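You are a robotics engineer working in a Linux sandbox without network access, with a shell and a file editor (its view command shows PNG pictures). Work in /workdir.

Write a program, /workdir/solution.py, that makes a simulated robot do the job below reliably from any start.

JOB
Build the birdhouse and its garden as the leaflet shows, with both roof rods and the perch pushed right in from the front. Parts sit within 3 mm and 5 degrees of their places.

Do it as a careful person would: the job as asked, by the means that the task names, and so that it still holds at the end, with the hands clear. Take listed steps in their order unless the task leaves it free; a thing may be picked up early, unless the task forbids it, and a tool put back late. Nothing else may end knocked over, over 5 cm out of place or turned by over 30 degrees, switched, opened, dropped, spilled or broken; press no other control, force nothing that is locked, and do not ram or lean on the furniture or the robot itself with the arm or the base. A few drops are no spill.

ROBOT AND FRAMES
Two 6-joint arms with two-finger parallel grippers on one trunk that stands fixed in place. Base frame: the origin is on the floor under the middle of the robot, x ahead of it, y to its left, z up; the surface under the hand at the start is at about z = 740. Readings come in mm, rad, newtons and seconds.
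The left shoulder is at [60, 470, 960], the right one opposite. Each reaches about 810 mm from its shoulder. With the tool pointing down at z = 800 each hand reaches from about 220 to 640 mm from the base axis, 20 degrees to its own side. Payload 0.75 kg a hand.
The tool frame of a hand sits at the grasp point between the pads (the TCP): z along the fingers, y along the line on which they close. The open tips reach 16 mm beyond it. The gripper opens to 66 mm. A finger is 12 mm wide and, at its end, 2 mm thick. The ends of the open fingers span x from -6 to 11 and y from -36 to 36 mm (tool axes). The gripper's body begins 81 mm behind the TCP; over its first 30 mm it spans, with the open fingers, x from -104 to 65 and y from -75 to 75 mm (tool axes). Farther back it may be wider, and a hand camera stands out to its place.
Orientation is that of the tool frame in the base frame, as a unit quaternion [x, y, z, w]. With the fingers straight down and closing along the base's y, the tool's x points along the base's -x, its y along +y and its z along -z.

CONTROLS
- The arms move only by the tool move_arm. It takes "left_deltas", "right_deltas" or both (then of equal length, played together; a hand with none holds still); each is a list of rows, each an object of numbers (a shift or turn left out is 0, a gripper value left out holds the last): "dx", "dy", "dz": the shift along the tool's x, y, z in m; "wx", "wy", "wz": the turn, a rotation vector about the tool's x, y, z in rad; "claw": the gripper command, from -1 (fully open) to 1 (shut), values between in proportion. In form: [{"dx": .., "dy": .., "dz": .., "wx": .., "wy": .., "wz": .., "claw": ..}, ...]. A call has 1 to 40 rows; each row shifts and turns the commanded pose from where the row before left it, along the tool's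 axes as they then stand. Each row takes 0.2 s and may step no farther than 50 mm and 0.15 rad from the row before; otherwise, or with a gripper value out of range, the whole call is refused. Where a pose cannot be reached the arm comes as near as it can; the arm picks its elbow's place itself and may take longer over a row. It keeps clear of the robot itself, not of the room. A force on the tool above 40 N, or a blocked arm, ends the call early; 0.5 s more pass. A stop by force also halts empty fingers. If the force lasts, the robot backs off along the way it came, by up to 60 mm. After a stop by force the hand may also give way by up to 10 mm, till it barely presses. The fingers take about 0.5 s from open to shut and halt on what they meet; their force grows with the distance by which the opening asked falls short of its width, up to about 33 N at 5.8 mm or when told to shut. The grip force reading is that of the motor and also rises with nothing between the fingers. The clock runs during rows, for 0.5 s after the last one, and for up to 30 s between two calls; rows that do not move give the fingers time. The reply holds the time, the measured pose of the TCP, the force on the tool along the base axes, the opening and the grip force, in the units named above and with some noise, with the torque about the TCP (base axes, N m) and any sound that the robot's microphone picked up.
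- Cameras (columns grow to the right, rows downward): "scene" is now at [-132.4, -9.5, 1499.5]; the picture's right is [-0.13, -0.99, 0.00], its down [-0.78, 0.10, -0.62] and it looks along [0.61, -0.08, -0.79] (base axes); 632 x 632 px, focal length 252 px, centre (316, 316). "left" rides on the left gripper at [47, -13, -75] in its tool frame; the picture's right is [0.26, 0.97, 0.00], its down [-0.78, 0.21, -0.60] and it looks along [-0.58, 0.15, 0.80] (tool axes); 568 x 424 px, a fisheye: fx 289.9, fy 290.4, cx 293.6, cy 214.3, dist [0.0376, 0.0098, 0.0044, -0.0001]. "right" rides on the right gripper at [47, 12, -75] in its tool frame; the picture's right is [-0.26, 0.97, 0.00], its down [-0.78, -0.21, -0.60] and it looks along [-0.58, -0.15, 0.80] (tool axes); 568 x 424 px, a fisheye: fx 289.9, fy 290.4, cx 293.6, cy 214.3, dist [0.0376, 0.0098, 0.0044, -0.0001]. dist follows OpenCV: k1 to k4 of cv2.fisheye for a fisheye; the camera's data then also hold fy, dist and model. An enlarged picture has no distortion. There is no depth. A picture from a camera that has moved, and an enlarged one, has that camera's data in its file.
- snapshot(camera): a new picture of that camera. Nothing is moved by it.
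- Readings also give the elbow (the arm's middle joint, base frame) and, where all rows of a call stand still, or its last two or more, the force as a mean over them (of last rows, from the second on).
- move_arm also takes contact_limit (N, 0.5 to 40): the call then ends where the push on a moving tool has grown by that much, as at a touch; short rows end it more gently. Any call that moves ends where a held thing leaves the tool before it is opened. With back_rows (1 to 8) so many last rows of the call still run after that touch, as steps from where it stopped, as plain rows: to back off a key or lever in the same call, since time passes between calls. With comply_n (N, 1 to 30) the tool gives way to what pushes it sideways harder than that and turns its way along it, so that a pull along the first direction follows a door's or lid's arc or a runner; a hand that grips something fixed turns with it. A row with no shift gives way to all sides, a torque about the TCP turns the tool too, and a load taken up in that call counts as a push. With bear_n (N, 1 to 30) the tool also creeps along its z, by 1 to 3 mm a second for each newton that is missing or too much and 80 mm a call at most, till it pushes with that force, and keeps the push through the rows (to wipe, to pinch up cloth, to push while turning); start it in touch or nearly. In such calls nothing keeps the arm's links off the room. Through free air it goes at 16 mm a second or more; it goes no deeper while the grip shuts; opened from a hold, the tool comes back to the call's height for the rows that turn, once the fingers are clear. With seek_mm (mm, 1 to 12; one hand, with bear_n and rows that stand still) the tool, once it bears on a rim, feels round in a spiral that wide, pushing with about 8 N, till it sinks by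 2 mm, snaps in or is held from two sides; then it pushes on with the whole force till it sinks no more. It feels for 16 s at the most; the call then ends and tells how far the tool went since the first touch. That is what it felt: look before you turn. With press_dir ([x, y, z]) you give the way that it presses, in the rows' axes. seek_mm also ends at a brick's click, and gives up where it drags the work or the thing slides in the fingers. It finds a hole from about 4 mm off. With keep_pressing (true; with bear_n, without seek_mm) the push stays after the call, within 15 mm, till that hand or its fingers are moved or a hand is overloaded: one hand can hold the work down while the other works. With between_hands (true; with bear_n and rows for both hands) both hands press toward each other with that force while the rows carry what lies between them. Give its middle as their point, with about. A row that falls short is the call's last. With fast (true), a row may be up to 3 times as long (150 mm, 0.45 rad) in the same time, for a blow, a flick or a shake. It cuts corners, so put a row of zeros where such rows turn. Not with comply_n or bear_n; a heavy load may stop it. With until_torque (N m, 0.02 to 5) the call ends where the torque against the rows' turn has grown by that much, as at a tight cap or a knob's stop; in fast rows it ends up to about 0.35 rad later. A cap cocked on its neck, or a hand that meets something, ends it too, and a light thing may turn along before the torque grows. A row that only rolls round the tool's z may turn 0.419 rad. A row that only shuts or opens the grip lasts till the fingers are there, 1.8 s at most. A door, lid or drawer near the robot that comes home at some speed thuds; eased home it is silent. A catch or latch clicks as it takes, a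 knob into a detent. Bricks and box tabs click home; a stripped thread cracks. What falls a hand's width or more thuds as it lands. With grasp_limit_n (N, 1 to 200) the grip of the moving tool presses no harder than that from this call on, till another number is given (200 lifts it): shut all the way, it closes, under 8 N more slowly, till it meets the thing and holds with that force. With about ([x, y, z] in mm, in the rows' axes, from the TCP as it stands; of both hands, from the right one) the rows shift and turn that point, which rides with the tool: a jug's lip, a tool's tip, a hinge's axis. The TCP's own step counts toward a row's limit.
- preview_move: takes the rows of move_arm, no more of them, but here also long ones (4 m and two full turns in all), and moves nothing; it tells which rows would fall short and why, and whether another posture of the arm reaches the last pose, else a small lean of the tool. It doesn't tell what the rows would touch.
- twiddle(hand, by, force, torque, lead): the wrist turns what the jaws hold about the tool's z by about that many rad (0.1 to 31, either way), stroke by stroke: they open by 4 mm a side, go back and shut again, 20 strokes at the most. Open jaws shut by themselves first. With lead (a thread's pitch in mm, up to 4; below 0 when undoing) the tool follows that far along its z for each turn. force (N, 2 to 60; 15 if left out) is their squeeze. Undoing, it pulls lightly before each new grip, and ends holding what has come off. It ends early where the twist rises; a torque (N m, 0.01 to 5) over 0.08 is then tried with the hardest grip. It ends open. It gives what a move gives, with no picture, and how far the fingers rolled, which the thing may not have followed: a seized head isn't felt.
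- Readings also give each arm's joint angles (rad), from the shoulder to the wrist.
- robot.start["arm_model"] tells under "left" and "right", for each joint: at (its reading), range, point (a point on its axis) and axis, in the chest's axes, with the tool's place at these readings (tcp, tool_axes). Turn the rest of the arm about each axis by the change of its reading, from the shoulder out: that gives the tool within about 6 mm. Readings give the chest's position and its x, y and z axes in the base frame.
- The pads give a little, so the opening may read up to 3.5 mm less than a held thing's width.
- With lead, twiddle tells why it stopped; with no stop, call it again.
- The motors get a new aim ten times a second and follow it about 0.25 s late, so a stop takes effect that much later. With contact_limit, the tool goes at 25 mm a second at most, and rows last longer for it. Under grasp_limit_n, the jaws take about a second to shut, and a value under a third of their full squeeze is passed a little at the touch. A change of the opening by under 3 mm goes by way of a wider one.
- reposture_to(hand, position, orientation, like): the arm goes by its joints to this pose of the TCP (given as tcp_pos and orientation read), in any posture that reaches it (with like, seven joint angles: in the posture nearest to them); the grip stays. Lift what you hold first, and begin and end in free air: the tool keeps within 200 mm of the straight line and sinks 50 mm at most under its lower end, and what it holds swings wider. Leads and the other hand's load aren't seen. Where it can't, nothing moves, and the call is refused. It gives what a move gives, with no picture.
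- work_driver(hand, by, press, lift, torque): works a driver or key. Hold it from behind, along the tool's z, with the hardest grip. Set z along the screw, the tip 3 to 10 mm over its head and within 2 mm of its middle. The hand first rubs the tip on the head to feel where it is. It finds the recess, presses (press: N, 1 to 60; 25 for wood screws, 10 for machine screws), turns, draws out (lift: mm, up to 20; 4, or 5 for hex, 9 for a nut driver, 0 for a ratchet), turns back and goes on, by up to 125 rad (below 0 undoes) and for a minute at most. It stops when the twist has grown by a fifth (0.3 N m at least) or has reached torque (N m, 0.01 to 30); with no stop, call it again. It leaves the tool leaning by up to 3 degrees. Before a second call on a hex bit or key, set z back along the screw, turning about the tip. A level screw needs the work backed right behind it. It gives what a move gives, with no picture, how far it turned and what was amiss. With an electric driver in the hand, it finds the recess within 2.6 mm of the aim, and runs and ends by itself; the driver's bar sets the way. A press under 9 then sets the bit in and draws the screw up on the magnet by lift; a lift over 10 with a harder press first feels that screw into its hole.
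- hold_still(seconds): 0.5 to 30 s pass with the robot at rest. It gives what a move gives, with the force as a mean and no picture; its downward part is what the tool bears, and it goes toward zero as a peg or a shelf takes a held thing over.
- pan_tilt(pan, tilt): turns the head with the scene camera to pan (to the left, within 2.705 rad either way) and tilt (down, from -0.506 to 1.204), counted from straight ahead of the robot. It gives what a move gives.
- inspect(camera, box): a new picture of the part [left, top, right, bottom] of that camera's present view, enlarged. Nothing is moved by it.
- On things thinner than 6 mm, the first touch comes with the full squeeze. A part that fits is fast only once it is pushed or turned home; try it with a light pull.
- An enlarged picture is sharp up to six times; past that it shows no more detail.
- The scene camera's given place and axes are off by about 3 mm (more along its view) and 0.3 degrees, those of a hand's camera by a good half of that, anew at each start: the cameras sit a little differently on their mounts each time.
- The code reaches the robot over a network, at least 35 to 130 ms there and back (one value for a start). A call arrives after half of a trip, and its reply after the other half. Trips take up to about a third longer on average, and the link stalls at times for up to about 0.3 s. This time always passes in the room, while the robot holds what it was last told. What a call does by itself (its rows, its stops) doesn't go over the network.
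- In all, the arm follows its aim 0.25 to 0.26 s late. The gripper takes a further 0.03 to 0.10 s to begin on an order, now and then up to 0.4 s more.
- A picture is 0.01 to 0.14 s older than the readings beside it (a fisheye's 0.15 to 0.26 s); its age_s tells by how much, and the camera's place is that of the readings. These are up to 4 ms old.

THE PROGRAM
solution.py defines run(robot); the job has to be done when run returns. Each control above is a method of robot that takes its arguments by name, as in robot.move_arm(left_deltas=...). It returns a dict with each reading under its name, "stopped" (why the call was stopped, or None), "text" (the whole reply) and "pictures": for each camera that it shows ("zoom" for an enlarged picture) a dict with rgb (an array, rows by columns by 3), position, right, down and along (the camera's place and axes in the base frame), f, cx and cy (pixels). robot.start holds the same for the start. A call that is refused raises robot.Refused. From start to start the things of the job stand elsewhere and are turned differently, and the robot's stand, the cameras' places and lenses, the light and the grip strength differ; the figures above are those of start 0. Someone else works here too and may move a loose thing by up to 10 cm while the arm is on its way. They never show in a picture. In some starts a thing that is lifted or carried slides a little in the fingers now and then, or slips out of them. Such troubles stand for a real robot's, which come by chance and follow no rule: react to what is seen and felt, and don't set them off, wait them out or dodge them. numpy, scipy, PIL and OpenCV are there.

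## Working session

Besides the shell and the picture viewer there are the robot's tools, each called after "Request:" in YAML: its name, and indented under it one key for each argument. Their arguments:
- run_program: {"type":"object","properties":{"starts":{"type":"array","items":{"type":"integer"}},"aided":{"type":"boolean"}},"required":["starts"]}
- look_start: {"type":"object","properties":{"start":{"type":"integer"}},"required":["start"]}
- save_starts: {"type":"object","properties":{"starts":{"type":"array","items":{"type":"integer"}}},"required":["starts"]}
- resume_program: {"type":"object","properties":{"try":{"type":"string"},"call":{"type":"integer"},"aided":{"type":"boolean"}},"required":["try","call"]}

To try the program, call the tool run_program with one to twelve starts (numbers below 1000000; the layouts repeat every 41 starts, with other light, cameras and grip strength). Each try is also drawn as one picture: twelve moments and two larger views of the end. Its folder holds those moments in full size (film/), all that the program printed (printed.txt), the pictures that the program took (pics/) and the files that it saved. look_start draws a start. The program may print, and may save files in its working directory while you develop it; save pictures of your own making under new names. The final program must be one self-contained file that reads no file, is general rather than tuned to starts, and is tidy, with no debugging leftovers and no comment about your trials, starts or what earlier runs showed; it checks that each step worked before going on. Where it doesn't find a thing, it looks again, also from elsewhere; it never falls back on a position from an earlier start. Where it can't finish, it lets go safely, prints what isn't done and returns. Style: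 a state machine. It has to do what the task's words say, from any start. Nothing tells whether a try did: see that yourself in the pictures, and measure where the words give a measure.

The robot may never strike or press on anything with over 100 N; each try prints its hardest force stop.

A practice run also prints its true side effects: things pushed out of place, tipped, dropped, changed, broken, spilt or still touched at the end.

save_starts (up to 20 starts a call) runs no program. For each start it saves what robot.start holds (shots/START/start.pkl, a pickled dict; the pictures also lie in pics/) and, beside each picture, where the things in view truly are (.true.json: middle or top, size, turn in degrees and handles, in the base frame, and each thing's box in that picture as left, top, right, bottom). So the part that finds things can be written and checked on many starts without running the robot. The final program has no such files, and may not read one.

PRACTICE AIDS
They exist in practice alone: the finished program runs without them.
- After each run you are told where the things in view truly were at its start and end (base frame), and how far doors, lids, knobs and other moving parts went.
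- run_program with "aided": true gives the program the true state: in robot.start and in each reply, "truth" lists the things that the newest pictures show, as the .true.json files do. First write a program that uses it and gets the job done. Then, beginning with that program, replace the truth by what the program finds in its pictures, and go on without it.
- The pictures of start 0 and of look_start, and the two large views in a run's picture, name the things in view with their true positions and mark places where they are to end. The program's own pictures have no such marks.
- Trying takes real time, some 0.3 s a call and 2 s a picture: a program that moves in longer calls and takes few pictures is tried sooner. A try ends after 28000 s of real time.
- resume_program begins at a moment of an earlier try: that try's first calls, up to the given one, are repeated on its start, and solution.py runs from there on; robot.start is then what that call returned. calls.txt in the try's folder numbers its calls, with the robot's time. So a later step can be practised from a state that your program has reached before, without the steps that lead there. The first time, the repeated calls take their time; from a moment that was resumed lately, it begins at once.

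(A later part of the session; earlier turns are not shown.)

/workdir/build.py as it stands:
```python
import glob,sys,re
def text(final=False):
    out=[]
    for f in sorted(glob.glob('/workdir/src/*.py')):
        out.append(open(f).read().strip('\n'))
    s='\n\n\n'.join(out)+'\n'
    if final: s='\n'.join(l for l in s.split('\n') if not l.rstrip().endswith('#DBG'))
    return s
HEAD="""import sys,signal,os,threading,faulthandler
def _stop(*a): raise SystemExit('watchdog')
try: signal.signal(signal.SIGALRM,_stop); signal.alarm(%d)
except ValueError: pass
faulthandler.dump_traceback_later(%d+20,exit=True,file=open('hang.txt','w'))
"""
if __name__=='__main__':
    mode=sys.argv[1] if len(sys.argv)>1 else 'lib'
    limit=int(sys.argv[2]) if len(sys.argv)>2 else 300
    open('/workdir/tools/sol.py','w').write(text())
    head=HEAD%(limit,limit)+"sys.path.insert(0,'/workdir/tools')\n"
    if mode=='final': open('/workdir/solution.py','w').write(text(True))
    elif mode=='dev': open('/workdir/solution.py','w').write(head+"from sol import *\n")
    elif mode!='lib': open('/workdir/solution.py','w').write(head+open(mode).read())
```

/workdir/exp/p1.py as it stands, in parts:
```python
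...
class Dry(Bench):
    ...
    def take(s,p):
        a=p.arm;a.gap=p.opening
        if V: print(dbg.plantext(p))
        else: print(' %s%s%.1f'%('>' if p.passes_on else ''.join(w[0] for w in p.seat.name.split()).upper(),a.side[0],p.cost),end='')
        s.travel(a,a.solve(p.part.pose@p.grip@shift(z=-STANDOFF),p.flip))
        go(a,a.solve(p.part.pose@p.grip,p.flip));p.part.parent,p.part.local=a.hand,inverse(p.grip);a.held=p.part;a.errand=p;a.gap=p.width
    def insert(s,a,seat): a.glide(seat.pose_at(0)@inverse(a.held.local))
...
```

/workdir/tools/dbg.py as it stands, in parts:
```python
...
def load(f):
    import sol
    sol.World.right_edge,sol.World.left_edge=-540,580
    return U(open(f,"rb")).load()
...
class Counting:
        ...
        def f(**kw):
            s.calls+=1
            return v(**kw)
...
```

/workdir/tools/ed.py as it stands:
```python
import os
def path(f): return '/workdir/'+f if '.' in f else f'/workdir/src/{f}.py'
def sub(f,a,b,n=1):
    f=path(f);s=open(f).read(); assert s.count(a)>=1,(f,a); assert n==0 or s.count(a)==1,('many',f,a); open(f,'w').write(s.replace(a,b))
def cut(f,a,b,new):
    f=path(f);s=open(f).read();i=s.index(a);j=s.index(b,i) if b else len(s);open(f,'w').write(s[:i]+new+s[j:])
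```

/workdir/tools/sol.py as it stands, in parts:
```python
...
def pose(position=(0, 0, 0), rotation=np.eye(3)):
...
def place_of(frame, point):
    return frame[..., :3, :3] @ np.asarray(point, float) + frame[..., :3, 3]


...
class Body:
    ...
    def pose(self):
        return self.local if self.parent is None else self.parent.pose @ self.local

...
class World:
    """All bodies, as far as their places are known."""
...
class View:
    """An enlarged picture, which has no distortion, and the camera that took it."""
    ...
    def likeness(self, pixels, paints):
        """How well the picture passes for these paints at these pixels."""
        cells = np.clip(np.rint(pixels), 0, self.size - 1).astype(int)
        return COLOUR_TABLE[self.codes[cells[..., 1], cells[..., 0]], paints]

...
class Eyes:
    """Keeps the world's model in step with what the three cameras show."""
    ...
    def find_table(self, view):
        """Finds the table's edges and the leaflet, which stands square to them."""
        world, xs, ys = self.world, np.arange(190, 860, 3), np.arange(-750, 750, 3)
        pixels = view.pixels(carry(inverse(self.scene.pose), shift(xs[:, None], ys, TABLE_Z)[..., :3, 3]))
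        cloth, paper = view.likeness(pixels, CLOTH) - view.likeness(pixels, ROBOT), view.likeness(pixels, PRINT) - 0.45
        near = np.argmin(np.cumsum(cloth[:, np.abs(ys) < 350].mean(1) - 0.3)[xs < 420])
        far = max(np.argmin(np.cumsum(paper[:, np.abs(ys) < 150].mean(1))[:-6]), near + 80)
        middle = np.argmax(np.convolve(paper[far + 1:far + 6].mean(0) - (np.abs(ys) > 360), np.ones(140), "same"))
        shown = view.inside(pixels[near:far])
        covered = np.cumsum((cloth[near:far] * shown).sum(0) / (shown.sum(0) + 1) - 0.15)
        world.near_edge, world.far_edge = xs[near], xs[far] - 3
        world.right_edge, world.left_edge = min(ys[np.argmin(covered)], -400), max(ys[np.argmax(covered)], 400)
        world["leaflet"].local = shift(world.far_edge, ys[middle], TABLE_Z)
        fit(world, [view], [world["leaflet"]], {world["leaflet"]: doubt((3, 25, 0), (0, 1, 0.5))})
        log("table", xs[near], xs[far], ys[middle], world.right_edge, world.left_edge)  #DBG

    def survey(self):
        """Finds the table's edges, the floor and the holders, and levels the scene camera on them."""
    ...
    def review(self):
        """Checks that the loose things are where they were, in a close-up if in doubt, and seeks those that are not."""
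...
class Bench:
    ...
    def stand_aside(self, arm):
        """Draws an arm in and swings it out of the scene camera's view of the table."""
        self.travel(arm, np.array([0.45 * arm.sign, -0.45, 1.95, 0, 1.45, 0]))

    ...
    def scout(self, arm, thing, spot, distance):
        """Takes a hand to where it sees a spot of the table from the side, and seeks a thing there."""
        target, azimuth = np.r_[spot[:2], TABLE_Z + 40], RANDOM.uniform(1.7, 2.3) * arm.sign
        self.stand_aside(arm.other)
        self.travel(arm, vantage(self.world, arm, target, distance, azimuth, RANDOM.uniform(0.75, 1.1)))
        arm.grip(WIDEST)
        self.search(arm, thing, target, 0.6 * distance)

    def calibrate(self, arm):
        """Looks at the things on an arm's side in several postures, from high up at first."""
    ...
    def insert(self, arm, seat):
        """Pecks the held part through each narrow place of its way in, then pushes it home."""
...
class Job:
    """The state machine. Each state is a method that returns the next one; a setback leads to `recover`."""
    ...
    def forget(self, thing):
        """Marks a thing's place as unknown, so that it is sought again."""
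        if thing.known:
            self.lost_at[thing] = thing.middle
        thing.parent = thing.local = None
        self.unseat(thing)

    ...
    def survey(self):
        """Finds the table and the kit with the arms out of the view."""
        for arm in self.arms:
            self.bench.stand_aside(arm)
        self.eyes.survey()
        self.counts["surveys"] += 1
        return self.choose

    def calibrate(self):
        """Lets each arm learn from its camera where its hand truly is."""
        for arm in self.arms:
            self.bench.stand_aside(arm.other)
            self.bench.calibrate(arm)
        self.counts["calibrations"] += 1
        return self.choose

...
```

```bash
cd /workdir && sed -i 's/s.travel(a,a.solve(p.part.pose@p.grip@shift/s.travel(a,a.solve(gripping_pose(p)@shift/; s/go(a,a.solve(p.part.pose@p.grip,p.flip))/go(a,a.solve(gripping_pose(p),p.flip))/' exp/p1.py; timeout 500 python3 exp/p1.py 35 2>&1 | cut -c1-250; cat > exp/ridge.py <<'E'
import os; os.environ['OPENBLAS_NUM_THREADS']='1'
import sol,dbg,cv2,numpy as np,traceback
cv2.setNumThreads(1)
def run(robot):
    job=sol.Job(dbg.Counting(robot));job.survey();job.eyes.review();job.calibrate()
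    w=job.world
    for n in ('ridge','ridge','first roof panel','first wall','second wall','first fence','first rod','plain gable'):
        p=w[n];old=p.pose;par,loc=p.parent,p.local;job.forget(p)
        for a in job.arms: job.bench.stand_aside(a)
        job.eyes.review();k=p.known
        if not k:
            a=job.arms[int(old[1,3]<100)];job.bench.scout(a,p,old[:3,3],330)
        print(n,k,p.known and (p.middle-sol.place_of(old,p.shape.middle)).round(1).tolist())
        p.parent,p.local=par,loc
E
python3 build.py exp/ridge.py 900
```

```text
35 (555,127,90): GHl0.0 DRAGl10(455,127,-59) BGl0.1 FGl0.1 LWl0.1 RWl1.8 >r4.7 Rl3.0 RRPr1.2 LRPr1.9 RRr0.4 LRr1.2 Pr2.5 PTl0.1 YTl0.2 LFl1.3 RFl1.3 [33s]
```

Request:
run_program:
  starts: [35]

```text
start 35: the program ran to its end; ended at 146 s after 176 calls; force stops 0; side effects: none; picture: runs/035_start35/film.png
truly, at the start (base frame, mm): birdhouse floor middle [555.0, 127.0, 749.0], turned 90.0 degrees; plain gable middle [630.0, 482.0, 818.0], turned -3.0 degrees; entrance gable middle [627.0, 425.0, 818.0], turned -3.0 degrees; side wall middle [624.0, 374.0, 796.0], turned -3.0 degrees; roof panel middle [624.0, -82.0, 787.0], turned 168.0 degrees; side wall middle [621.0, 320.0, 796.0], turned -3.0 degrees; roof panel middle [617.0, -136.0, 787.0], turned 168.0 degrees; ridge board middle [631.0, -29.0, 771.0], turned -7.0 degrees; picket fence middle [432.0, 359.0, 770.0], turned -14.0 degrees; wooden tulip middle [387.0, 181.0, 767.0], turned 45.0 degrees; picket fence middle [420.0, 311.0, 770.0], turned -14.0 degrees; wooden tulip middle [417.0, 536.0, 767.0], turned 64.0 degrees; roof rod middle [415.0, -96.0, 765.0], turned -3.0 degrees; roof rod middle [370.0, -93.0, 765.0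], turned -3.0 degrees; perch middle [500.0, -44.0, 746.0], turned 1.0 degrees; rod rest middle [415.0, -100.0, 754.0], turned -3.0 degrees
truly, at the end (base frame, mm): birdhouse floor middle [555.0, 127.0, 749.0], turned 90.0 degrees; plain gable middle [630.0, 482.0, 818.0], turned -3.0 degrees; entrance gable middle [627.0, 425.0, 818.0], turned -3.0 degrees; side wall middle [624.0, 374.0, 796.0], turned -3.0 degrees; roof panel middle [624.0, -82.0, 787.0], turned 168.0 degrees; side wall middle [621.0, 320.0, 796.0], turned -3.0 degrees; roof panel middle [617.0, -136.0, 787.0], turned 168.0 degrees; ridge board middle [631.0, -29.0, 771.0], turned -7.0 degrees; picket fence middle [432.0, 359.0, 770.0], turned -14.0 degrees; wooden tulip middle [387.0, 181.0, 767.0], turned 45.0 degrees; picket fence middle [420.0, 311.0, 770.0], turned -14.0 degrees; wooden tulip middle [417.0, 536.0, 767.0], turned 64.0 degrees; roof rod middle [415.0, -96.0, 765.0], turned -3.0 degrees; roof rod middle [370.0, -93.0, 765.0], turned -3.0 degrees; perch middle [500.0, -44.0, 746.0], turned 1.0 degrees; garden holder middle [439.0, 384.0, 747.0], turned -104.0 degrees
ridge False False
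ridge False False
first roof panel True [0.3, -0.2, 0.4]
first wall True [-0.0, -0.1, 0.2]
second wall True [0.0, -0.0, 0.1]
first fence False False
first rod True [0.4, -0.1, -0.7]
plain gable True [-0.1, -0.1, -0.2]
```

```bash
cd /workdir && ls runs | tail -4; grep -A4 "find ridge\|find first fence" runs/035_start35/log.txt | cut -c1-190 | head -50; ls runs/035_start35/dbg | grep -i find | tr '\n' ' '
```

```text
033_start38
033_start39
033_start40
035_start35
[ 117   79] find ridge [(2189, 0.79, [805.0, 195.0, 743.0], 91), (2189, 0.79, [753.0, 196.0, 743.0], 87), (2187, 0.79, [755.0, 202.0, 743.0], -82)]
[ 119   79]   fit 34 0.0s ridge 131/11% | moved 
[ 119   79]   fit 35 0.0s ridge 144/9% | moved 
[ 119   79]   fit 36 0.0s ridge 173/5% | moved 
[ 119   79]   fit 37 0.0s ridge 115/9% | moved 
--
[ 129   86] find ridge [(2042, 0.83, [762.0, 65.0, 743.0], 62), (2037, 0.83, [763.0, 64.0, 743.0], -117), (2037, 0.84, [763.0, 65.0, 743.0], 57)]
[ 132   86]   fit 39 0.0s ridge 308/1% | moved ridge 3.6mm 5.7d (1.0s)
[ 132   86]   fit 40 0.1s ridge 302/2% | moved ridge 4.3mm 5.8d (1.4s)
[ 132   86]   fit 41 0.1s ridge 299/2% | moved ridge 3.9mm 4.9d (1.3s)
[ 132   86]   fit 42 0.1s ridge 366/3% | moved ridge 1.6mm 8.4d (1.4s)
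[ 133   86] find ridge [(2191, 0.79, [754.0, 195.0, 743.0], -92), (2190, 0.79, [804.0, 196.0, 743.0], -88), (2190, 0.79, [752.0, 199.0, 743.0], -86)]
[ 136   86]   fit 43 0.0s ridge 218/9% | moved ridge 5.2mm 3.8d (1.2s)
[ 136   86]   fit 44 0.0s ridge 245/6% | moved ridge 3.2mm 6.1d (1.2s)
[ 136   86]   fit 45 0.1s ridge 305/18% | moved ridge 11.7mm 9.8d (3.4s)
[ 136   86]   fit 46 0.1s ridge 328/11% | moved ridge 5.5mm 3.4d (1.5s)
--
[ 138   86] find ridge [(2762, 0.76, [842.0, 402.0, 772.0], 173), (2378, 0.81, [762.0, 55.0, 739.0], -105), (2361, 0.8, [754.0, 46.0, 745.0], 80)]
[ 142   86]   fit 48 0.0s ridge 238/6% | moved ridge 13.1mm 7.6d (1.5s)
[ 144   86]   fit 49 0.1s ridge 208/3% | moved ridge 5.7mm 7.5d (1.3s)
[ 144   86]   fit 50 0.1s ridge 301/3% | moved ridge 9.3mm 11.3d (2.7s)
[ 144   86]   fit 51 0.1s ridge 319/12% | moved ridge 36.6mm 11.2d (2.8s)
--
[ 165   86] find ridge [(3476, 0.93, [781.0, 192.0, 782.0], 88), (3460, 0.94, [787.0, 194.0, 776.0], -79), (3318, 0.99, [784.0, 197.0, 775.0], 95)]
[ 169   86]   fit 60 0.1s ridge 164/4% | moved ridge 16.5mm 1.5d (1.1s)
[ 169   86]   fit 61 0.0s ridge 141/13% | moved ridge 17.9mm 6.1d (1.5s)
[ 169   86]   fit 62 0.0s ridge 135/9% | moved ridge 18.9mm 1.9d (1.9s)
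[ 169   86]   fit 63 0.0s ridge 217/5% | moved ridge 2.7mm 13.2d (1.9s)
--
[ 177  100] find ridge [(2194, 0.79, [749.0, 194.0, 743.0], -91), (2193, 0.79, [750.0, 194.0, 743.0], -90), (2190, 0.79, [752.0, 193.0, 743.0], 92)]
[ 179  100]   fit 69 0.0s ridge 93/19% | moved ridge 2.8mm 10.9d (1.9s)
[ 179  100]   fit 70 0.0s ridge 131/9% | moved ridge 2.2mm 3.3d (0.9s)
[ 179  100]   fit 71 0.0s ridge 113/8% | moved 
[ 179  100]   fit 72 0.0s ridge 107/7% | moved ridge 1.8mm 3.7d (0.7s)
[ 190  106] find ridge [(1993, 0.91, [757.0, 58.0, 743.0], 58), (1978, 0.9, [757.0, 61.0, 743.0], -123), (1977, 0.89, [800.0, 36.0, 743.0], 65)]
[ 193  106]   fit 73 0.0s ridge 303/2% | moved ridge 3.7mm 5.0d (1.2s)
[ 193  106]   fit 74 0.1s ridge 326/2% | moved ridge 4.9mm 4.5d (1.4s)
[ 193  106]   fit 75 0.1s ridge 283/4% | moved ridge 6.1mm 8.5d (1.7s)
[ 193  106]   fit 76 0.0s ridge 391/3% | moved ridge 3.5mm 4.4d (0.9s)
--
[ 194  106] find ridge [(2196, 0.79, [751.0, 194.0, 743.0], 90), (2189, 0.79, [805.0, 211.0, 743.0], 97), (2188, 0.79, [804.0, 208.0, 743.0], 95)]
[ 198  106]   fit 79 0.1s ridge 235/13% | moved ridge 8.7mm 12.8d (2.5s)
[ 198  106]   fit 80 0.1s ridge 342/14% | moved ridge 5.4mm 8.5d (1.7s)
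[ 198  106]   fit 81 0.0s ridge 372/21% | moved ridge 10.4mm 8.4d (3.2s)
[ 198  106]   fit 82 0.1s ridge 322/15% | moved ridge 5.1mm 4.5d (1.2s)
[ 200  106] find ridge [(2613, 0.72, [837.0, 404.0, 770.0], -2), (2565, 0.92, [791.0, 32.0, 773.0], 86), (2470, 0.67, [819.0, 417.0, 819.0], 164)]
[ 205  106]   fit 83 0.0s ridge 265/14% | moved ridge 18.6mm 7.0d (1.7s)
[ 208  106]   fit 84 0.0s ridge 220/4% | moved ridge 11.4mm 3.1d (0.9s)
[ 211  106]   fit 85 0.0s ridge 314/6% | moved ridge 12.1mm 12.5d (2.0s)
[ 214  106]   fit 86 0.0s ridge 235/6% | moved ridge 4.8mm 6.1d (1.0s)
find_002_1.pkl find_005_2.pkl find_006_3.pkl find_007_4.pkl find_011_5.pkl find_013_6.pkl find_015_7.pkl find_020_8.pkl find_034_9.pkl find_039_10.pkl find_069_11.pkl find_073_12.pkl find_104_13.pkl find_106_14.pkl find_108_15.pkl find_110_16.pkl find_115_17.pkl find_151_18.pkl find_153_19.pkl 
```

```bash
cd /workdir && grep " table " runs/035_start35/log.txt runs/03[01]_start*/log.txt runs/02[46]_start*/log.txt | sed 's/runs.//;s/.log.txt.*table//' | awk '{printf "%s %s %s(%d) %s %s %s\n",$1,$2,$3,$3-$2,$4,$5,$6}' | paste - - ; grep -n '"leaflet"' -A3 src/b_shapes.py; grep -A8 "find first fence" runs/035_start35/log.txt | cut -c1-170 | head -30; python3 tools/fits.py 035_35 1
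```

```text
035_start35 331 841(510) 153 -426 714	030_start61 226 640(414) 57 -537 609
030_start62 280 691(411) 42 -543 606	030_start63 274 679(405) 153 -480 660
030_start64 238 655(417) -27 -633 519	030_start65 229 637(408) 93 -480 657
030_start66 232 634(402) 21 -534 606	030_start67 277 691(414) -69 -636 507
030_start68 280 685(405) 0 -576 564	030_start69 220 622(402) -138 -633 510
030_start70 280 694(414) -69 -639 510	030_start71 226 637(411) 42 -531 615
031_start107 229 631(402) 21 -528 609	031_start112 226 634(408) 48 -525 609
031_start128 280 694(414) -9 -588 558	031_start136 229 640(411) 30 -534 612
024_start82 232 646(414) -60 -600 507	024_start84 322 730(408) 48 -522 618
024_start85 328 742(414) -27 -630 516	024_start86 271 676(405) 132 -525 612
024_start87 283 691(408) -6 -576 564	024_start89 325 730(405) 42 -528 615
024_start92 274 682(408) 93 -480 657	024_start93 277 688(411) -3 -576 564
024_start95 232 646(414) 21 -546 603	024_start97 232 643(411) -63 -636 507
024_start98 229 643(414) 75 -489 654	024_start99 274 682(408) 87 -489 651
026_start20 223 637(414) 60 -543 606	026_start21 280 688(408) 48 -522 612
026_start22 280 679(399) 150 -483 654	026_start23 232 646(414) -33 -615 516
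026_start24 229 643(414) 90 -486 660	026_start25 226 628(402) 18 -537 606
026_start26 274 685(411) -60 -630 516	026_start27 277 685(408) -6 -585 558
026_start28 226 631(405) -132 -624 516	026_start29 277 688(411) -81 -636 501
026_start30 223 634(411) 36 -540 609	
318:    "leaflet": Shape([block((0, 4), (-210, 210), (0, 297), PRINT, frame=turn(Y, 28 * DEG))], 10),
319-}
320-
321-
[ 254  120] find first fence [(707, 0.75, [777.0, 130.0, 743.0], -176), (705, 0.75, [786.0, 71.0, 743.0], 0), (705, 0.75, [786.0, 70.0, 743.0], 0)]
[ 256  120]   fit 110 0.0s first fence 115/15% | moved first fence 1.5mm 3.8d (0.6s)
[ 257  120]   fit 111 0.0s first fence 120/17% | moved first fence 1.8mm 2.6d (0.6s)
[ 258  120]   fit 112 0.0s first fence 109/6% | moved first fence 1.3mm 1.4d (0.4s)
[ 258  120]   fit 113 0.0s first fence 106/4% | moved 
[ 259  120]   fit 114 0.0s first fence 106/0% | moved 
[ 267  129] find first fence [(478, 0.78, [787.0, 240.0, 743.0], 149), (437, 0.59, [773.0, 207.0, 743.0], -33), (423, 0.62, [793.0, 34.0, 743.0], 136)]
[ 270  129]   fit 115 0.0s first fence 206/4% | moved first fence 2.6mm 5.3d (1.1s)
[ 270  129]   fit 116 0.1s first fence 203/0% | moved first fence 2.6mm 2.9d (0.8s)
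[ 273  129]   fit 117 0.0s first fence 247/7% | moved first fence 4.0mm 9.2d (1.5s)
[ 276  129]   fit 118 0.1s first fence 256/4% | moved first fence 3.4mm 5.0d (1.4s)
[ 276  129]   fit 119 0.1s first fence 201/5% | moved first fence 6.1mm 5.0d (1.7s)
[ 276  129]   fit 120 0.1s first fence 154/20% | moved first fence 7.5mm 16.1d (2.9s)
[ 276  129] find first fence [(707, 0.75, [789.0, 71.0, 743.0], 0), (696, 0.74, [773.0, 71.0, 743.0], -174), (623, 0.74, [776.0, 374.0, 743.0], -25)]
[ 279  129]   fit 121 0.1s first fence 171/13% | moved first fence 3.4mm 5.9d (1.4s)
[ 279  129]   fit 122 0.0s first fence 271/16% | moved first fence 4.5mm 4.6d (1.6s)
[ 282  129]   fit 123 0.1s first fence 64/1% | moved 
[ 285  129]   fit 124 0.1s first fence 258/2% | moved first fence 2.2mm 4.7d (0.7s)
[ 287  129]   fit 125 0.0s first fence 277/19% | moved first fence 7.5mm 7.1d (2.3s)
[ 290  129]   fit 126 0.1s first fence 303/0% | moved first fence 1.4mm 1.3d (0.5s)
[ 291  129] find first fence [(1031, 0.83, [851.0, -35.0, 772.0], 175), (1010, 0.81, [811.0, -37.0, 774.0], 156), (1002, 0.8, [828.0, -9.0, 784.0], -7)]
[ 295  129]   fit 127 0.0s first fence 269/11% | moved first fence 27.3mm 1.9d (2.9s)
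[ 295  129]   fit 128 0.1s first fence 263/23% | moved first fence 40.8mm 11.2d (3.3s)
[ 298  129]   fit 129 0.0s first fence 253/14% | moved first fence 6.0mm 2.8d (1.5s)
[ 298  129]   fit 130 0.0s first fence 240/3% | moved first fence 4.0mm 5.4d (0.9s)
[ 298  129]   fit 131 0.0s first fence 272/4% | moved first fence 5.8mm 2.9d (1.2s)
[ 301  129]   fit 132 0.0s first fence 270/1% | moved first fence 8.1mm 1.9d (1.3s)
[ 304  129]   fit 133 0.0s first fence 265/1% | moved first fence 5.9mm 2.8d (0.7s)
[ 306  129]   fit 134 0.1s first fence 267/12% | moved first fence 15.5mm 9.1d (1.9s)
--
```

View /workdir/v/a.png

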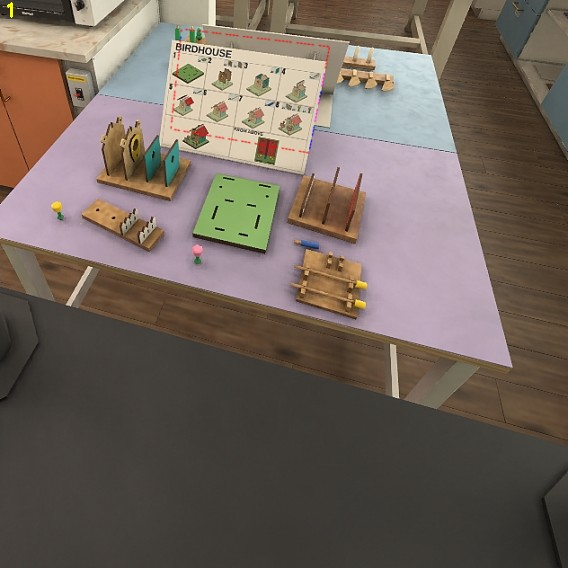

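```bash
cd /workdir && grep -n "class View" -A62 src/d_vision.py | sed -n 1,66p; grep -n "PRINT" src/b_shapes.py | head -4; sed -n 1,14p src/b_shapes.py; ls runs/033_start35/pics | head -4; ls runs/035_start35/dbg | head -3
```

```text
84:class View:
85-    """An enlarged picture, which has no distortion, and the camera that took it."""
86-
87-    def __init__(self, picture, camera):
88-        self.camera, self.focal = camera, picture["f"]
89-        self.centre = np.array([picture["cx"], picture["cy"]]) - 0.5
90-        self.size = np.array(picture["rgb"].shape[1::-1])
91-        self.rgb = cv2.GaussianBlur(picture["rgb"].astype(np.float32), (0, 0), 0.8)
92-        self.raw = picture["rgb"]  #DBG
93-        balanced = np.where(self.rgb > 251, 255, np.minimum(self.rgb * camera.balance, 255))
94-        self.codes = (balanced / 4).astype(np.int32) @ np.array([4096, 64, 1], np.int32)
95-
96-    def pixels(self, local):
97-        return local[..., :2] / np.maximum(local[..., 2:], 1) * self.focal + self.centre
98-
99-    def inside(self, pixels, margin=0):
100-        return ((pixels >= margin) & (pixels <= self.size - 1 - margin)).all(-1)
101-
102-    def rays(self, pixels):
103-        return unit(np.c_[(pixels - self.centre) / self.focal, np.ones(len(pixels))] @ self.camera.pose[:3, :3].T)
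104-
105-    def likeness(self, pixels, paints):
106-        """How well the picture passes for these paints at these pixels."""
107-        cells = np.clip(np.rint(pixels), 0, self.size - 1).astype(int)
108-        return COLOUR_TABLE[self.codes[cells[..., 1], cells[..., 0]], paints]
109-
110-    def colours(self, pixels):
111-        return cv2.remap(self.rgb, pixels.astype(np.float32), None, cv2.INTER_LINEAR, borderMode=cv2.BORDER_REPLICATE)
112-
113-
114-class Edges:
115-    """The points on things' edges that a view should show, with the paints on their two sides."""
116-
117-    def __init__(self, world, view, things):
118-        self.view = view
119-        to_camera = inverse(view.camera.pose)
120-        found = []
121-        for index, thing in enumerate(things):
122-            shape, frame = thing.shape, to_camera @ thing.pose
123-            points = carry(frame, shape.edge_points)
124-            facing = (shape.edge_normals * (points @ frame[:3, :3])[:, None]).sum(2) < 0
125-            sharp = shape.edge_contrast | (shape.edge_normals.prod(1).sum(1) < 0.8)
126-            keep = ((facing[:, 0] != facing[:, 1]) | (facing[:, 0] & sharp)) & (points[:, 2] > 25)
127-            keep &= view.inside(view.pixels(points), 5)
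128-            points, steps = points[keep], shape.edge_steps[keep] @ frame[:3, :3].T
129-            along = view.pixels(points + steps / 2) - view.pixels(points - steps / 2)
130-            keep = np.diff(np.floor(np.cumsum(np.minimum(norm(along) / 5, 1))), prepend=0) > 0
131-            found.append((points[keep], unit(along[keep])[:, ::-1] * (1, -1), np.full(keep.sum(), index)))
132-        points, normals, owners = (np.concatenate(column) for column in zip(*found))
133-        pixels, distance = view.pixels(points), norm(points)
134-        probes = pixels[:, None] + normals[:, None] * np.array([-3, -0.05, 0.05, 3])[:, None]
135-        depth, paint = (values.reshape(-1, 4) for values in
136-                        world.cast(view.camera.pose[:3, 3], view.rays(probes.reshape(-1, 2))))
137-        keep = np.abs(depth[:, 1:3].min(1) - distance) < 1
138-        keep &= (paint[:, 0] == paint[:, 1]) & (paint[:, 2] == paint[:, 3])
139-        keep &= (paint[:, 1] != paint[:, 2]) | (np.abs(depth[:, 1] - depth[:, 2]) > 4)
140-        self.points, self.pixels, self.normals = points[keep], pixels[keep], normals[keep]
141-        self.owners, self.paints = owners[keep], paint[keep, 1:3]
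142-        self.tolerance = np.hypot(0.55, 0.13 * view.focal / self.points[:, 2])
143-
144-    def slopes(self, body, things):
145-        """Pixels that each point moves across its edge for a small step of the body."""
146-        sign = np.array([body in thing.chain() for thing in things], int) - (body in self.view.camera.chain())
4: YELLOW, BLUE, PINK, LEAF, PRINT) = range(15)
318:    "leaflet": Shape([block((0, 4), (-210, 210), (0, 297), PRINT, frame=turn(Y, 28 * DEG))], 10),
# ---------------------------------------------------------------- shapes

(NOTHING, ROBOT, CLOTH, LAWN, BURNT, BIRCH, OAK, TEAL, RED, WHITE,
 YELLOW, BLUE, PINK, LEAF, PRINT) = range(15)
UPRIGHT = pose(rotation=np.c_[X, Z, -Y])


def rectangle(x, y, width, height):
    return np.array([(-1, -1), (1, -1), (1, 1), (-1, 1)]) * (width / 2, height / 2) + (x, y)


def circle(x, y, radius, corners=16):
    angles = np.arange(corners) * 2 * np.pi / corners
    return np.c_[np.cos(angles), np.sin(angles)] * radius / np.cos(np.pi / corners) ** 0.6 + (x, y)
000_left.json
000_left.png
000_right.json
000_right.png
001.jpg
001.pkl
002.jpg
```

```bash
cd /workdir && sed -n 1,83p src/d_vision.py
```

```text
# ---------------------------------------------------------------- seeing

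# Each paint in good light, and how much darker and brighter it may look.
PAINTS = {ROBOT: ((58, 59, 59), 0.1, 1.7), CLOTH: ((180, 174, 208), 0.4, 1.5), LAWN: ((144, 203, 126), 0.3, 1.45),
          BURNT: ((95, 69, 53), 0.1, 1.35), BIRCH: ((215, 195, 142), 0.35, 1.45), OAK: ((190, 155, 108), 0.45, 1.45),
          TEAL: ((66, 190, 195), 0.25, 1.45), RED: ((185, 65, 66), 0.35, 1.55), WHITE: ((235, 237, 227), 0.4, 1.3),
          YELLOW: ((250, 218, 56), 0.35, 1.35), BLUE: ((61, 115, 207), 0.3, 1.5), PINK: ((245, 160, 192), 0.4, 1.35),
          LEAF: ((58, 150, 84), 0.25, 1.4), PRINT: ((240, 245, 237), 0.55, 1.3)}


def colour_table():
    """How well each colour, at 64 levels a channel, passes for each paint: 0 to 1."""
    def chroma(rgb):
        level = np.log(rgb + 20.0)
        return level - level.mean(-1, keepdims=True), level.mean(-1)

    tint, light = chroma(np.indices((64, 64, 64), np.float32).reshape(3, -1).T * 4 + 2)
    table = np.zeros((len(tint), len(PAINTS) + 1), np.float32)
    for paint, (rgb, darkest, brightest) in PAINTS.items():
        for gain in np.geomspace(darkest, brightest, 12):
            own_tint, own_light = chroma(np.minimum(np.array(rgb) * gain, 255))
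            error, depth = tint - own_tint, norm(own_tint)
            along = error @ unit(own_tint)
            misfit = (((error ** 2).sum(1) - along ** 2) / (0.045 + 0.13 * depth) ** 2
                      + (along / (0.045 + 0.27 * depth)) ** 2 + ((light - own_light) / 0.15) ** 2)
            table[:, paint] = np.maximum(table[:, paint], (1 + misfit / 5) ** -3)
    return np.minimum(1.4 * table / (table.max(1, keepdims=True) + 0.03), 1)


COLOUR_TABLE = colour_table()


def picture_pose(picture):
    rotation = Rotation.from_matrix(np.c_[picture["right"], picture["down"], picture["along"]])
    return pose(picture["position"], rotation.as_matrix())


class Camera(Body):
    """A camera with its lens and its colour cast."""

    def __init__(self, name, picture, parent, local):
        super().__init__(name, None, parent, local)
        self.lens = picture
        self.size = np.array(picture["rgb"].shape[1::-1])
        self.balance = np.ones(3, np.float32)
        self.find_balance(picture)

    def find_balance(self, picture):
        """Sets the gains that give the tablecloth its own colour."""
        table = np.array([(x, y, TABLE_Z) for x in range(280, 640, 8) for y in range(-420, 480, 8)])
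        spots = self.pixels(carry(inverse(picture_pose(picture)), table)).astype(int)
        spots = spots[((spots >= 0) & (spots < self.size)).all(1)]
        rgb = cv2.blur(picture["rgb"], (3, 3))[spots[:, 1], spots[:, 0]] + 1.0
        ratio = rgb / PAINTS[CLOTH][0]
        ratio /= ratio.mean(1, keepdims=True)
        cloth = (np.abs(ratio - 1).max(1) < 0.2) & (rgb.min(1) > 100) & (rgb.max(1) < 252)
        if cloth.sum() > 100:
            self.balance = (1 / np.median(ratio[cloth], 0)).astype(np.float32)

    def pixels(self, points):
        """Where points of the camera's frame lie in its plain picture."""
        lens = self.lens
        if "dist" in lens:
            off = norm(points[..., :2]) + 1e-9
            angle = np.minimum(np.arctan2(off, points[..., 2]), 1.5)
            flat = points[..., :2] * (angle * np.polyval([*lens["dist"][::-1], 1], angle ** 2) / off)[..., None]
        else:
            flat = points[..., :2] / np.maximum(points[..., 2:], 1)
        return flat * (lens["f"], lens.get("fy", lens["f"])) + (lens["cx"], lens["cy"])

    def faces(self, point):
        return unit(place_of(inverse(self.pose), point))[2] > 0.6

    def box(self, points, margin):
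        """The square of the plain picture around these points, with a margin in mm."""
        local = carry(inverse(self.pose), points)
        spots, rim = self.pixels(local), (margin * self.lens["f"] / norm(local))[:, None]
        low, high = np.clip((spots - rim).min(0), 0, self.size), np.clip((spots + rim).max(0), 0, self.size)
        half = np.clip(np.max(high - low), self.size[0] / 7, self.size[1]) / 2
        middle = np.clip((low + high) / 2, half, self.size - half)
        return [float(value) for value in (*(middle - half), *(middle + half))]
```

```bash
cd /workdir && python3 - <<'E'
import sys; sys.path.insert(0,'/workdir/tools')
from ed import *
sub('g_eyes','''view.likeness(pixels, PRINT) - 0.45
''','''view.likeness(pixels, PRINT)
''')
sub('g_eyes','''        far = max(np.argmin(np.cumsum(paper[:, np.abs(ys) < 150].mean(1))[:-6]), near + 80)
        middle = np.argmax(np.convolve(paper[far + 1:far + 6].mean(0) - (np.abs(ys) > 360), np.ones(140), "same"))
''','''        strips = ndimage.uniform_filter(paper - cloth, (5, 140))
        rise = np.roll(strips, -3, 0) - np.roll(strips, 2, 0)
        likely = (np.abs(xs - xs[near] - 400) < 80)[:, None] & (np.abs(ys) < 360)
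        far, middle = np.unravel_index(np.argmax(rise * likely), rise.shape)
''')
E
python3 build.py; ls runs/033_start35/pics | sed -n 5,16p | tr '\n' ' '; cat > /tmp/t7.py <<'E'
import sys,glob,json; sys.path.insert(0,'/workdir/tools')
import sol,cv2
from sol import *
sol.note=lambda *a: None
out=[]
sol.log=lambda *a: out.append(a)
def pic(f):
    d=json.load(open(f[:-4]+'.json'));d['rgb']=cv2.imread(f)[...,::-1].copy();return d
res=[]
for r in sorted(glob.glob('runs/0[123]*_start*')):
    try:
        z=sorted(glob.glob(r+'/pics/*zoom*.png'))[0]
        if int(z.split('/')[-1][:3])>8: continue
        class R: start={'pictures':{'scene':pic(r+'/pics/000_scene.png')}}
    except Exception as e: continue
    W=World();E=Eyes(R,W);v=View(pic(z),E.scene)
    if v.focal>900: continue
    E.find_table(v);_,n,f,m,a,b=out[-1]
    res.append((r[5:],f-n,W['leaflet'].pose[1,3]-(a+b)/2,W['leaflet'].match,W['leaflet'].pose[0,3]-n))
A=np.array([x[1:] for x in res]);print(len(A),np.percentile(A,[0,5,50,95,100],axis=0).round(2))
print([x for x in res if abs(x[1]-408)>14 or abs(x[2]-np.median(A[:,1]))>20 or '35' in x[0]])
E
python3 /tmp/t7.py
```

```text
000_scene.json 000_scene.png 004_zoom.json 004_zoom.png 005_zoom.json 005_zoom.png 006_zoom.json 006_zoom.png 007_zoom.json 007_zoom.png 008_zoom.json 008_zoom.png 94 [[ 402.   -100.12    0.47  402.56]
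 [ 402.    -83.42    0.51  404.14]
 [ 411.      0.98    0.65  409.7 ]
 [ 415.05   57.31    0.85  417.11]
 [ 423.    123.      0.93  418.06]]
[('018_start14', np.int64(411), np.float64(-54.32490853301506), np.float64(0.5793256501833438), np.float64(408.1225555675222)), ('018_start6', np.int64(408), np.float64(-86.43888023735971), np.float64(0.8406009504668875), np.float64(412.4613377225419)), ('019_start14', np.int64(411), np.float64(-54.37162666950185), np.float64(0.5802930896027474), np.float64(408.2204010642156)), ('019_start6', np.int64(408), np.float64(-86.73950038496959), np.float64(0.8025110803135495), np.float64(412.075434341113)), ('020_start12', np.int64(414), np.float64(-44.48251170231249), np.float64(0.6210497624936494), np.float64(411.61192548868667)), ('020_start3', np.int64(411), np.float64(34.66993995130507), np.float64(0.6531377750801749), np.float64(406.9764407316644)), ('020_start4', np.int64(408), np.float64(122.72464773831058), np.float64(0.5103278336466366), np.float64(404.7094538188413)), ('023_start3', np.int64(411), np.float64(34.60730043222797), np.float64(0.6218107646611151), np.float64(406.93831917870125)), ('023_start45', np.int64(408), np.float64(123.0013177916963), np.float64(0.4934727250014442), np.float64(404.2554263799136)), ('023_start47', np.int64(408), np.float64(-84.40658479995295), np.float64(0.5093996688821952), np.float64(404.6205948216891)), ('023_start53', np.int64(414), np.float64(-46.965884367805096), np.float64(0.6152640226458095), np.float64(409.3296217600126)), ('023_start55', np.int64(417), np.float64(-58.32850092763596), np.float64(0.5657550064470938), np.float64(412.6069827993117)), ('024_start85', np.int64(414), np.float64(32.442078868781365), np.float64(0.6050641398349634), np.float64(409.2421124809217)), ('024_start86',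 np.int64(402), np.float64(119.78630473861384), np.float64(0.607055545583559), np.float64(407.9236796480303)), ('026_start20', np.int64(414), np.float64(23.22391109487252), np.float64(0.857442329130495), np.float64(408.2132102904229)), ('026_start22', np.int64(402), np.float64(65.79671970658902), np.float64(0.6245992868981556), np.float64(407.653007061066)), ('026_start28', np.int64(405), np.float64(-100.1190502998503), np.float64(0.49863738427322346), np.float64(407.4695802364388)), ('028_start129', np.int64(411), np.float64(-82.88697974140672), np.float64(0.8143806696581999), np.float64(414.04588331583375)), ('028_start135', np.int64(414), np.float64(-44.86848756993432), np.float64(0.5964168881288239), np.float64(411.03876980304096)), ('028_start138', np.int64(408), np.float64(-36.84628518967305), np.float64(0.6701897044540237), np.float64(412.2732199646806)), ('028_start139', np.int64(423), np.float64(-15.070645955780009), np.float64(0.8475602413931389), np.float64(417.11537904980435)), ('028_start143', np.int64(411), np.float64(24.577976717907227), np.float64(0.6319895277372667), np.float64(408.7371367355802)), ('030_start63', np.int64(405), np.float64(63.16334569541257), np.float64(0.5429660380865423), np.float64(407.74204565629407)), ('030_start69', np.int64(405), np.float64(-98.53883536502457), np.float64(0.503465428940558), np.float64(405.9735818947395)), ('033_start35', np.int64(408), np.float64(54.10913274021567), np.float64(0.5570261272446818), np.float64(413.09443349258663)), ('033_start37', np.int64(411), np.float64(28.119469607134818), np.float64(0.875662418994696), np.float64(415.00411576583315)), ('035_start35', np.int64(408), np.float64(54.163338365282186), np.float64(0.575207515933815), np.float64(413.2477918767556))]
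```

```bash
cd /workdir && python3 build.py exp/dev.py 5400 && wc -l solution.py && diff -r src src_033 | head -200
```

```text
43 solution.py
diff -r src/f_plan.py src_033/f_plan.py
245d244
<                   + board_grips([(53, 41, 30, 75, 45, 1)])
334,336c333
< # With a skew the hand comes turned about the vertical, and the part follows as the fingers shut.
< Transfer = namedtuple("Transfer", "cost arm part seat grip width opening flip skew passes_on slide",
<                       defaults=[0.0, False, None])
---
> Transfer = namedtuple("Transfer", "cost arm part seat grip width opening flip passes_on slide", defaults=[False, None])
342,350d338
< def skewed(tools, skew):
<     """The tool's poses turned about the vertical through the pads."""
<     return about(place_of(tools, PAD), turn(Z, skew)) @ tools
< 
< 
< def gripping_pose(plan):
<     return skewed(plan.part.pose @ plan.grip, plan.skew)
< 
< 
369c357
< def rate_picks(arm, part, things, failures=(), skew=0.0):
---
> def rate_picks(arm, part, things, failures=()):
372c360
<     costs, flips = rate(arm, pick_stages(skewed(part.pose @ kind.grips, skew)), kind.openings, things, part)
---
>     costs, flips = rate(arm, pick_stages(part.pose @ kind.grips), kind.openings, things, part)
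387,389c375,377
< def transfer(cost, arm, part, seat, index, flip, skew=0.0):
<     kind, row = KINDS[part.shape], index[0]
<     return Transfer(cost, arm, part, seat, kind.grips[index], kind.widths[row], kind.openings[row], flip, skew)
---
> def transfer(cost, arm, part, seat, index, flip):
>     kind = KINDS[part.shape]
>     return Transfer(cost, arm, part, seat, kind.grips[index], kind.widths[index[0]], kind.openings[index[0]], flip)
398c386
< def plan_transfer(world, arms, part, seat, failures, skew=0.0):
---
> def plan_transfer(world, arms, part, seat, failures):
402c390
<         costs, flips = rate_picks(arm, part, world.obstacles(), failures, skew)
---
>         costs, flips = rate_picks(arm, part, world.obstacles(), failures)
405c393
<         plans += [transfer(costs[index], arm, part, seat, index, flips[index], skew) for index in best_few(costs, 1)]
---
>         plans += [transfer(costs[index], arm, part, seat, index, flips[index]) for index in best_few(costs, 1)]
481c469
< def plan_relay(world, arms, part, seat, failures, skew=0.0):
---
> def plan_relay(world, arms, part, seat, failures):
485c473
<         costs, flips = rate_picks(arm, part, world.obstacles(), failures, skew)
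---
>         costs, flips = rate_picks(arm, part, world.obstacles(), failures)
490c478
<             pick = transfer(costs[index], arm, part, seat, index, flips[index], skew)
---
>             pick = transfer(costs[index], arm, part, seat, index, flips[index])
diff -r src/g_eyes.py src_033/g_eyes.py
177c177
<         cloth, paper = view.likeness(pixels, CLOTH) - view.likeness(pixels, ROBOT), view.likeness(pixels, PRINT)
---
>         cloth, paper = view.likeness(pixels, CLOTH) - view.likeness(pixels, ROBOT), view.likeness(pixels, PRINT) - 0.45
179,182c179,180
<         strips = ndimage.uniform_filter(paper - cloth, (5, 140))
<         rise = np.roll(strips, -3, 0) - np.roll(strips, 2, 0)
<         likely = (np.abs(xs - xs[near] - 400) < 80)[:, None] & (np.abs(ys) < 360)
<         far, middle = np.unravel_index(np.argmax(rise * likely), rise.shape)
---
>         far = max(np.argmin(np.cumsum(paper[:, np.abs(ys) < 150].mean(1))[:-6]), near + 80)
>         middle = np.argmax(np.convolve(paper[far + 1:far + 6].mean(0) - (np.abs(ys) > 360), np.ones(140), "same"))
diff -r src/h_hands.py src_033/h_hands.py
80c80
<             return place_of(gripping_pose(plan), PAD) - place_of(arm.hand.pose, PAD)
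---
>             return place_of(part.pose @ plan.grip, PAD) - place_of(arm.hand.pose, PAD)
92c92
<         self.travel(arm, arm.solve(gripping_pose(plan) @ shift(z=-STANDOFF), plan.flip))
---
>         self.travel(arm, arm.solve(part.pose @ plan.grip @ shift(z=-STANDOFF), plan.flip))
97c97
<             arm.glide(gripping_pose(plan) @ shift(z=-14 if narrow else -32))
---
>             arm.glide(part.pose @ plan.grip @ shift(z=-14 if narrow else -32))
99c99
<         tool = gripping_pose(plan)
---
>         tool = part.pose @ plan.grip
126c126
<         plan.arm.glide(pose(plan.slide) @ gripping_pose(plan), speed=7, gain=0)
---
>         plan.arm.glide(pose(plan.slide) @ plan.part.pose @ plan.grip, speed=7, gain=0)
diff -r src/i_job.py src_033/i_job.py
6d5
< SKEWS = np.array([5, 10, 15, 20]) * DEG
86c85
<         self.bench.watch(plan.arm.other, plan.arm.solve(pick_stages(gripping_pose(plan)), plan.flip))
---
>         self.bench.watch(plan.arm.other, plan.arm.solve(pick_stages(plan.part.pose @ plan.grip), plan.flip))
125,136c124
<         return self.stretch if self.plan is None else self.pick
< 
<     def stretch(self):
<         """Seeks the least skew with which a hand gets at a part that is just out of its reach."""
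<         for skew in SKEWS:
<             self.plan = cheapest(planner(self.world, self.arms, part, seat, self.failures, side * skew)
<                                  for part, seat in self.choices() if part is not seat.part
<                                  for planner in (plan_transfer, plan_relay) for side in (1, -1))
<             if self.plan is not None:
<                 log("  skew", self.plan.skew / DEG)  #DBG
<                 return self.pick
<         return self.dislodge
---
>         return self.dislodge if self.plan is None else self.pick
```

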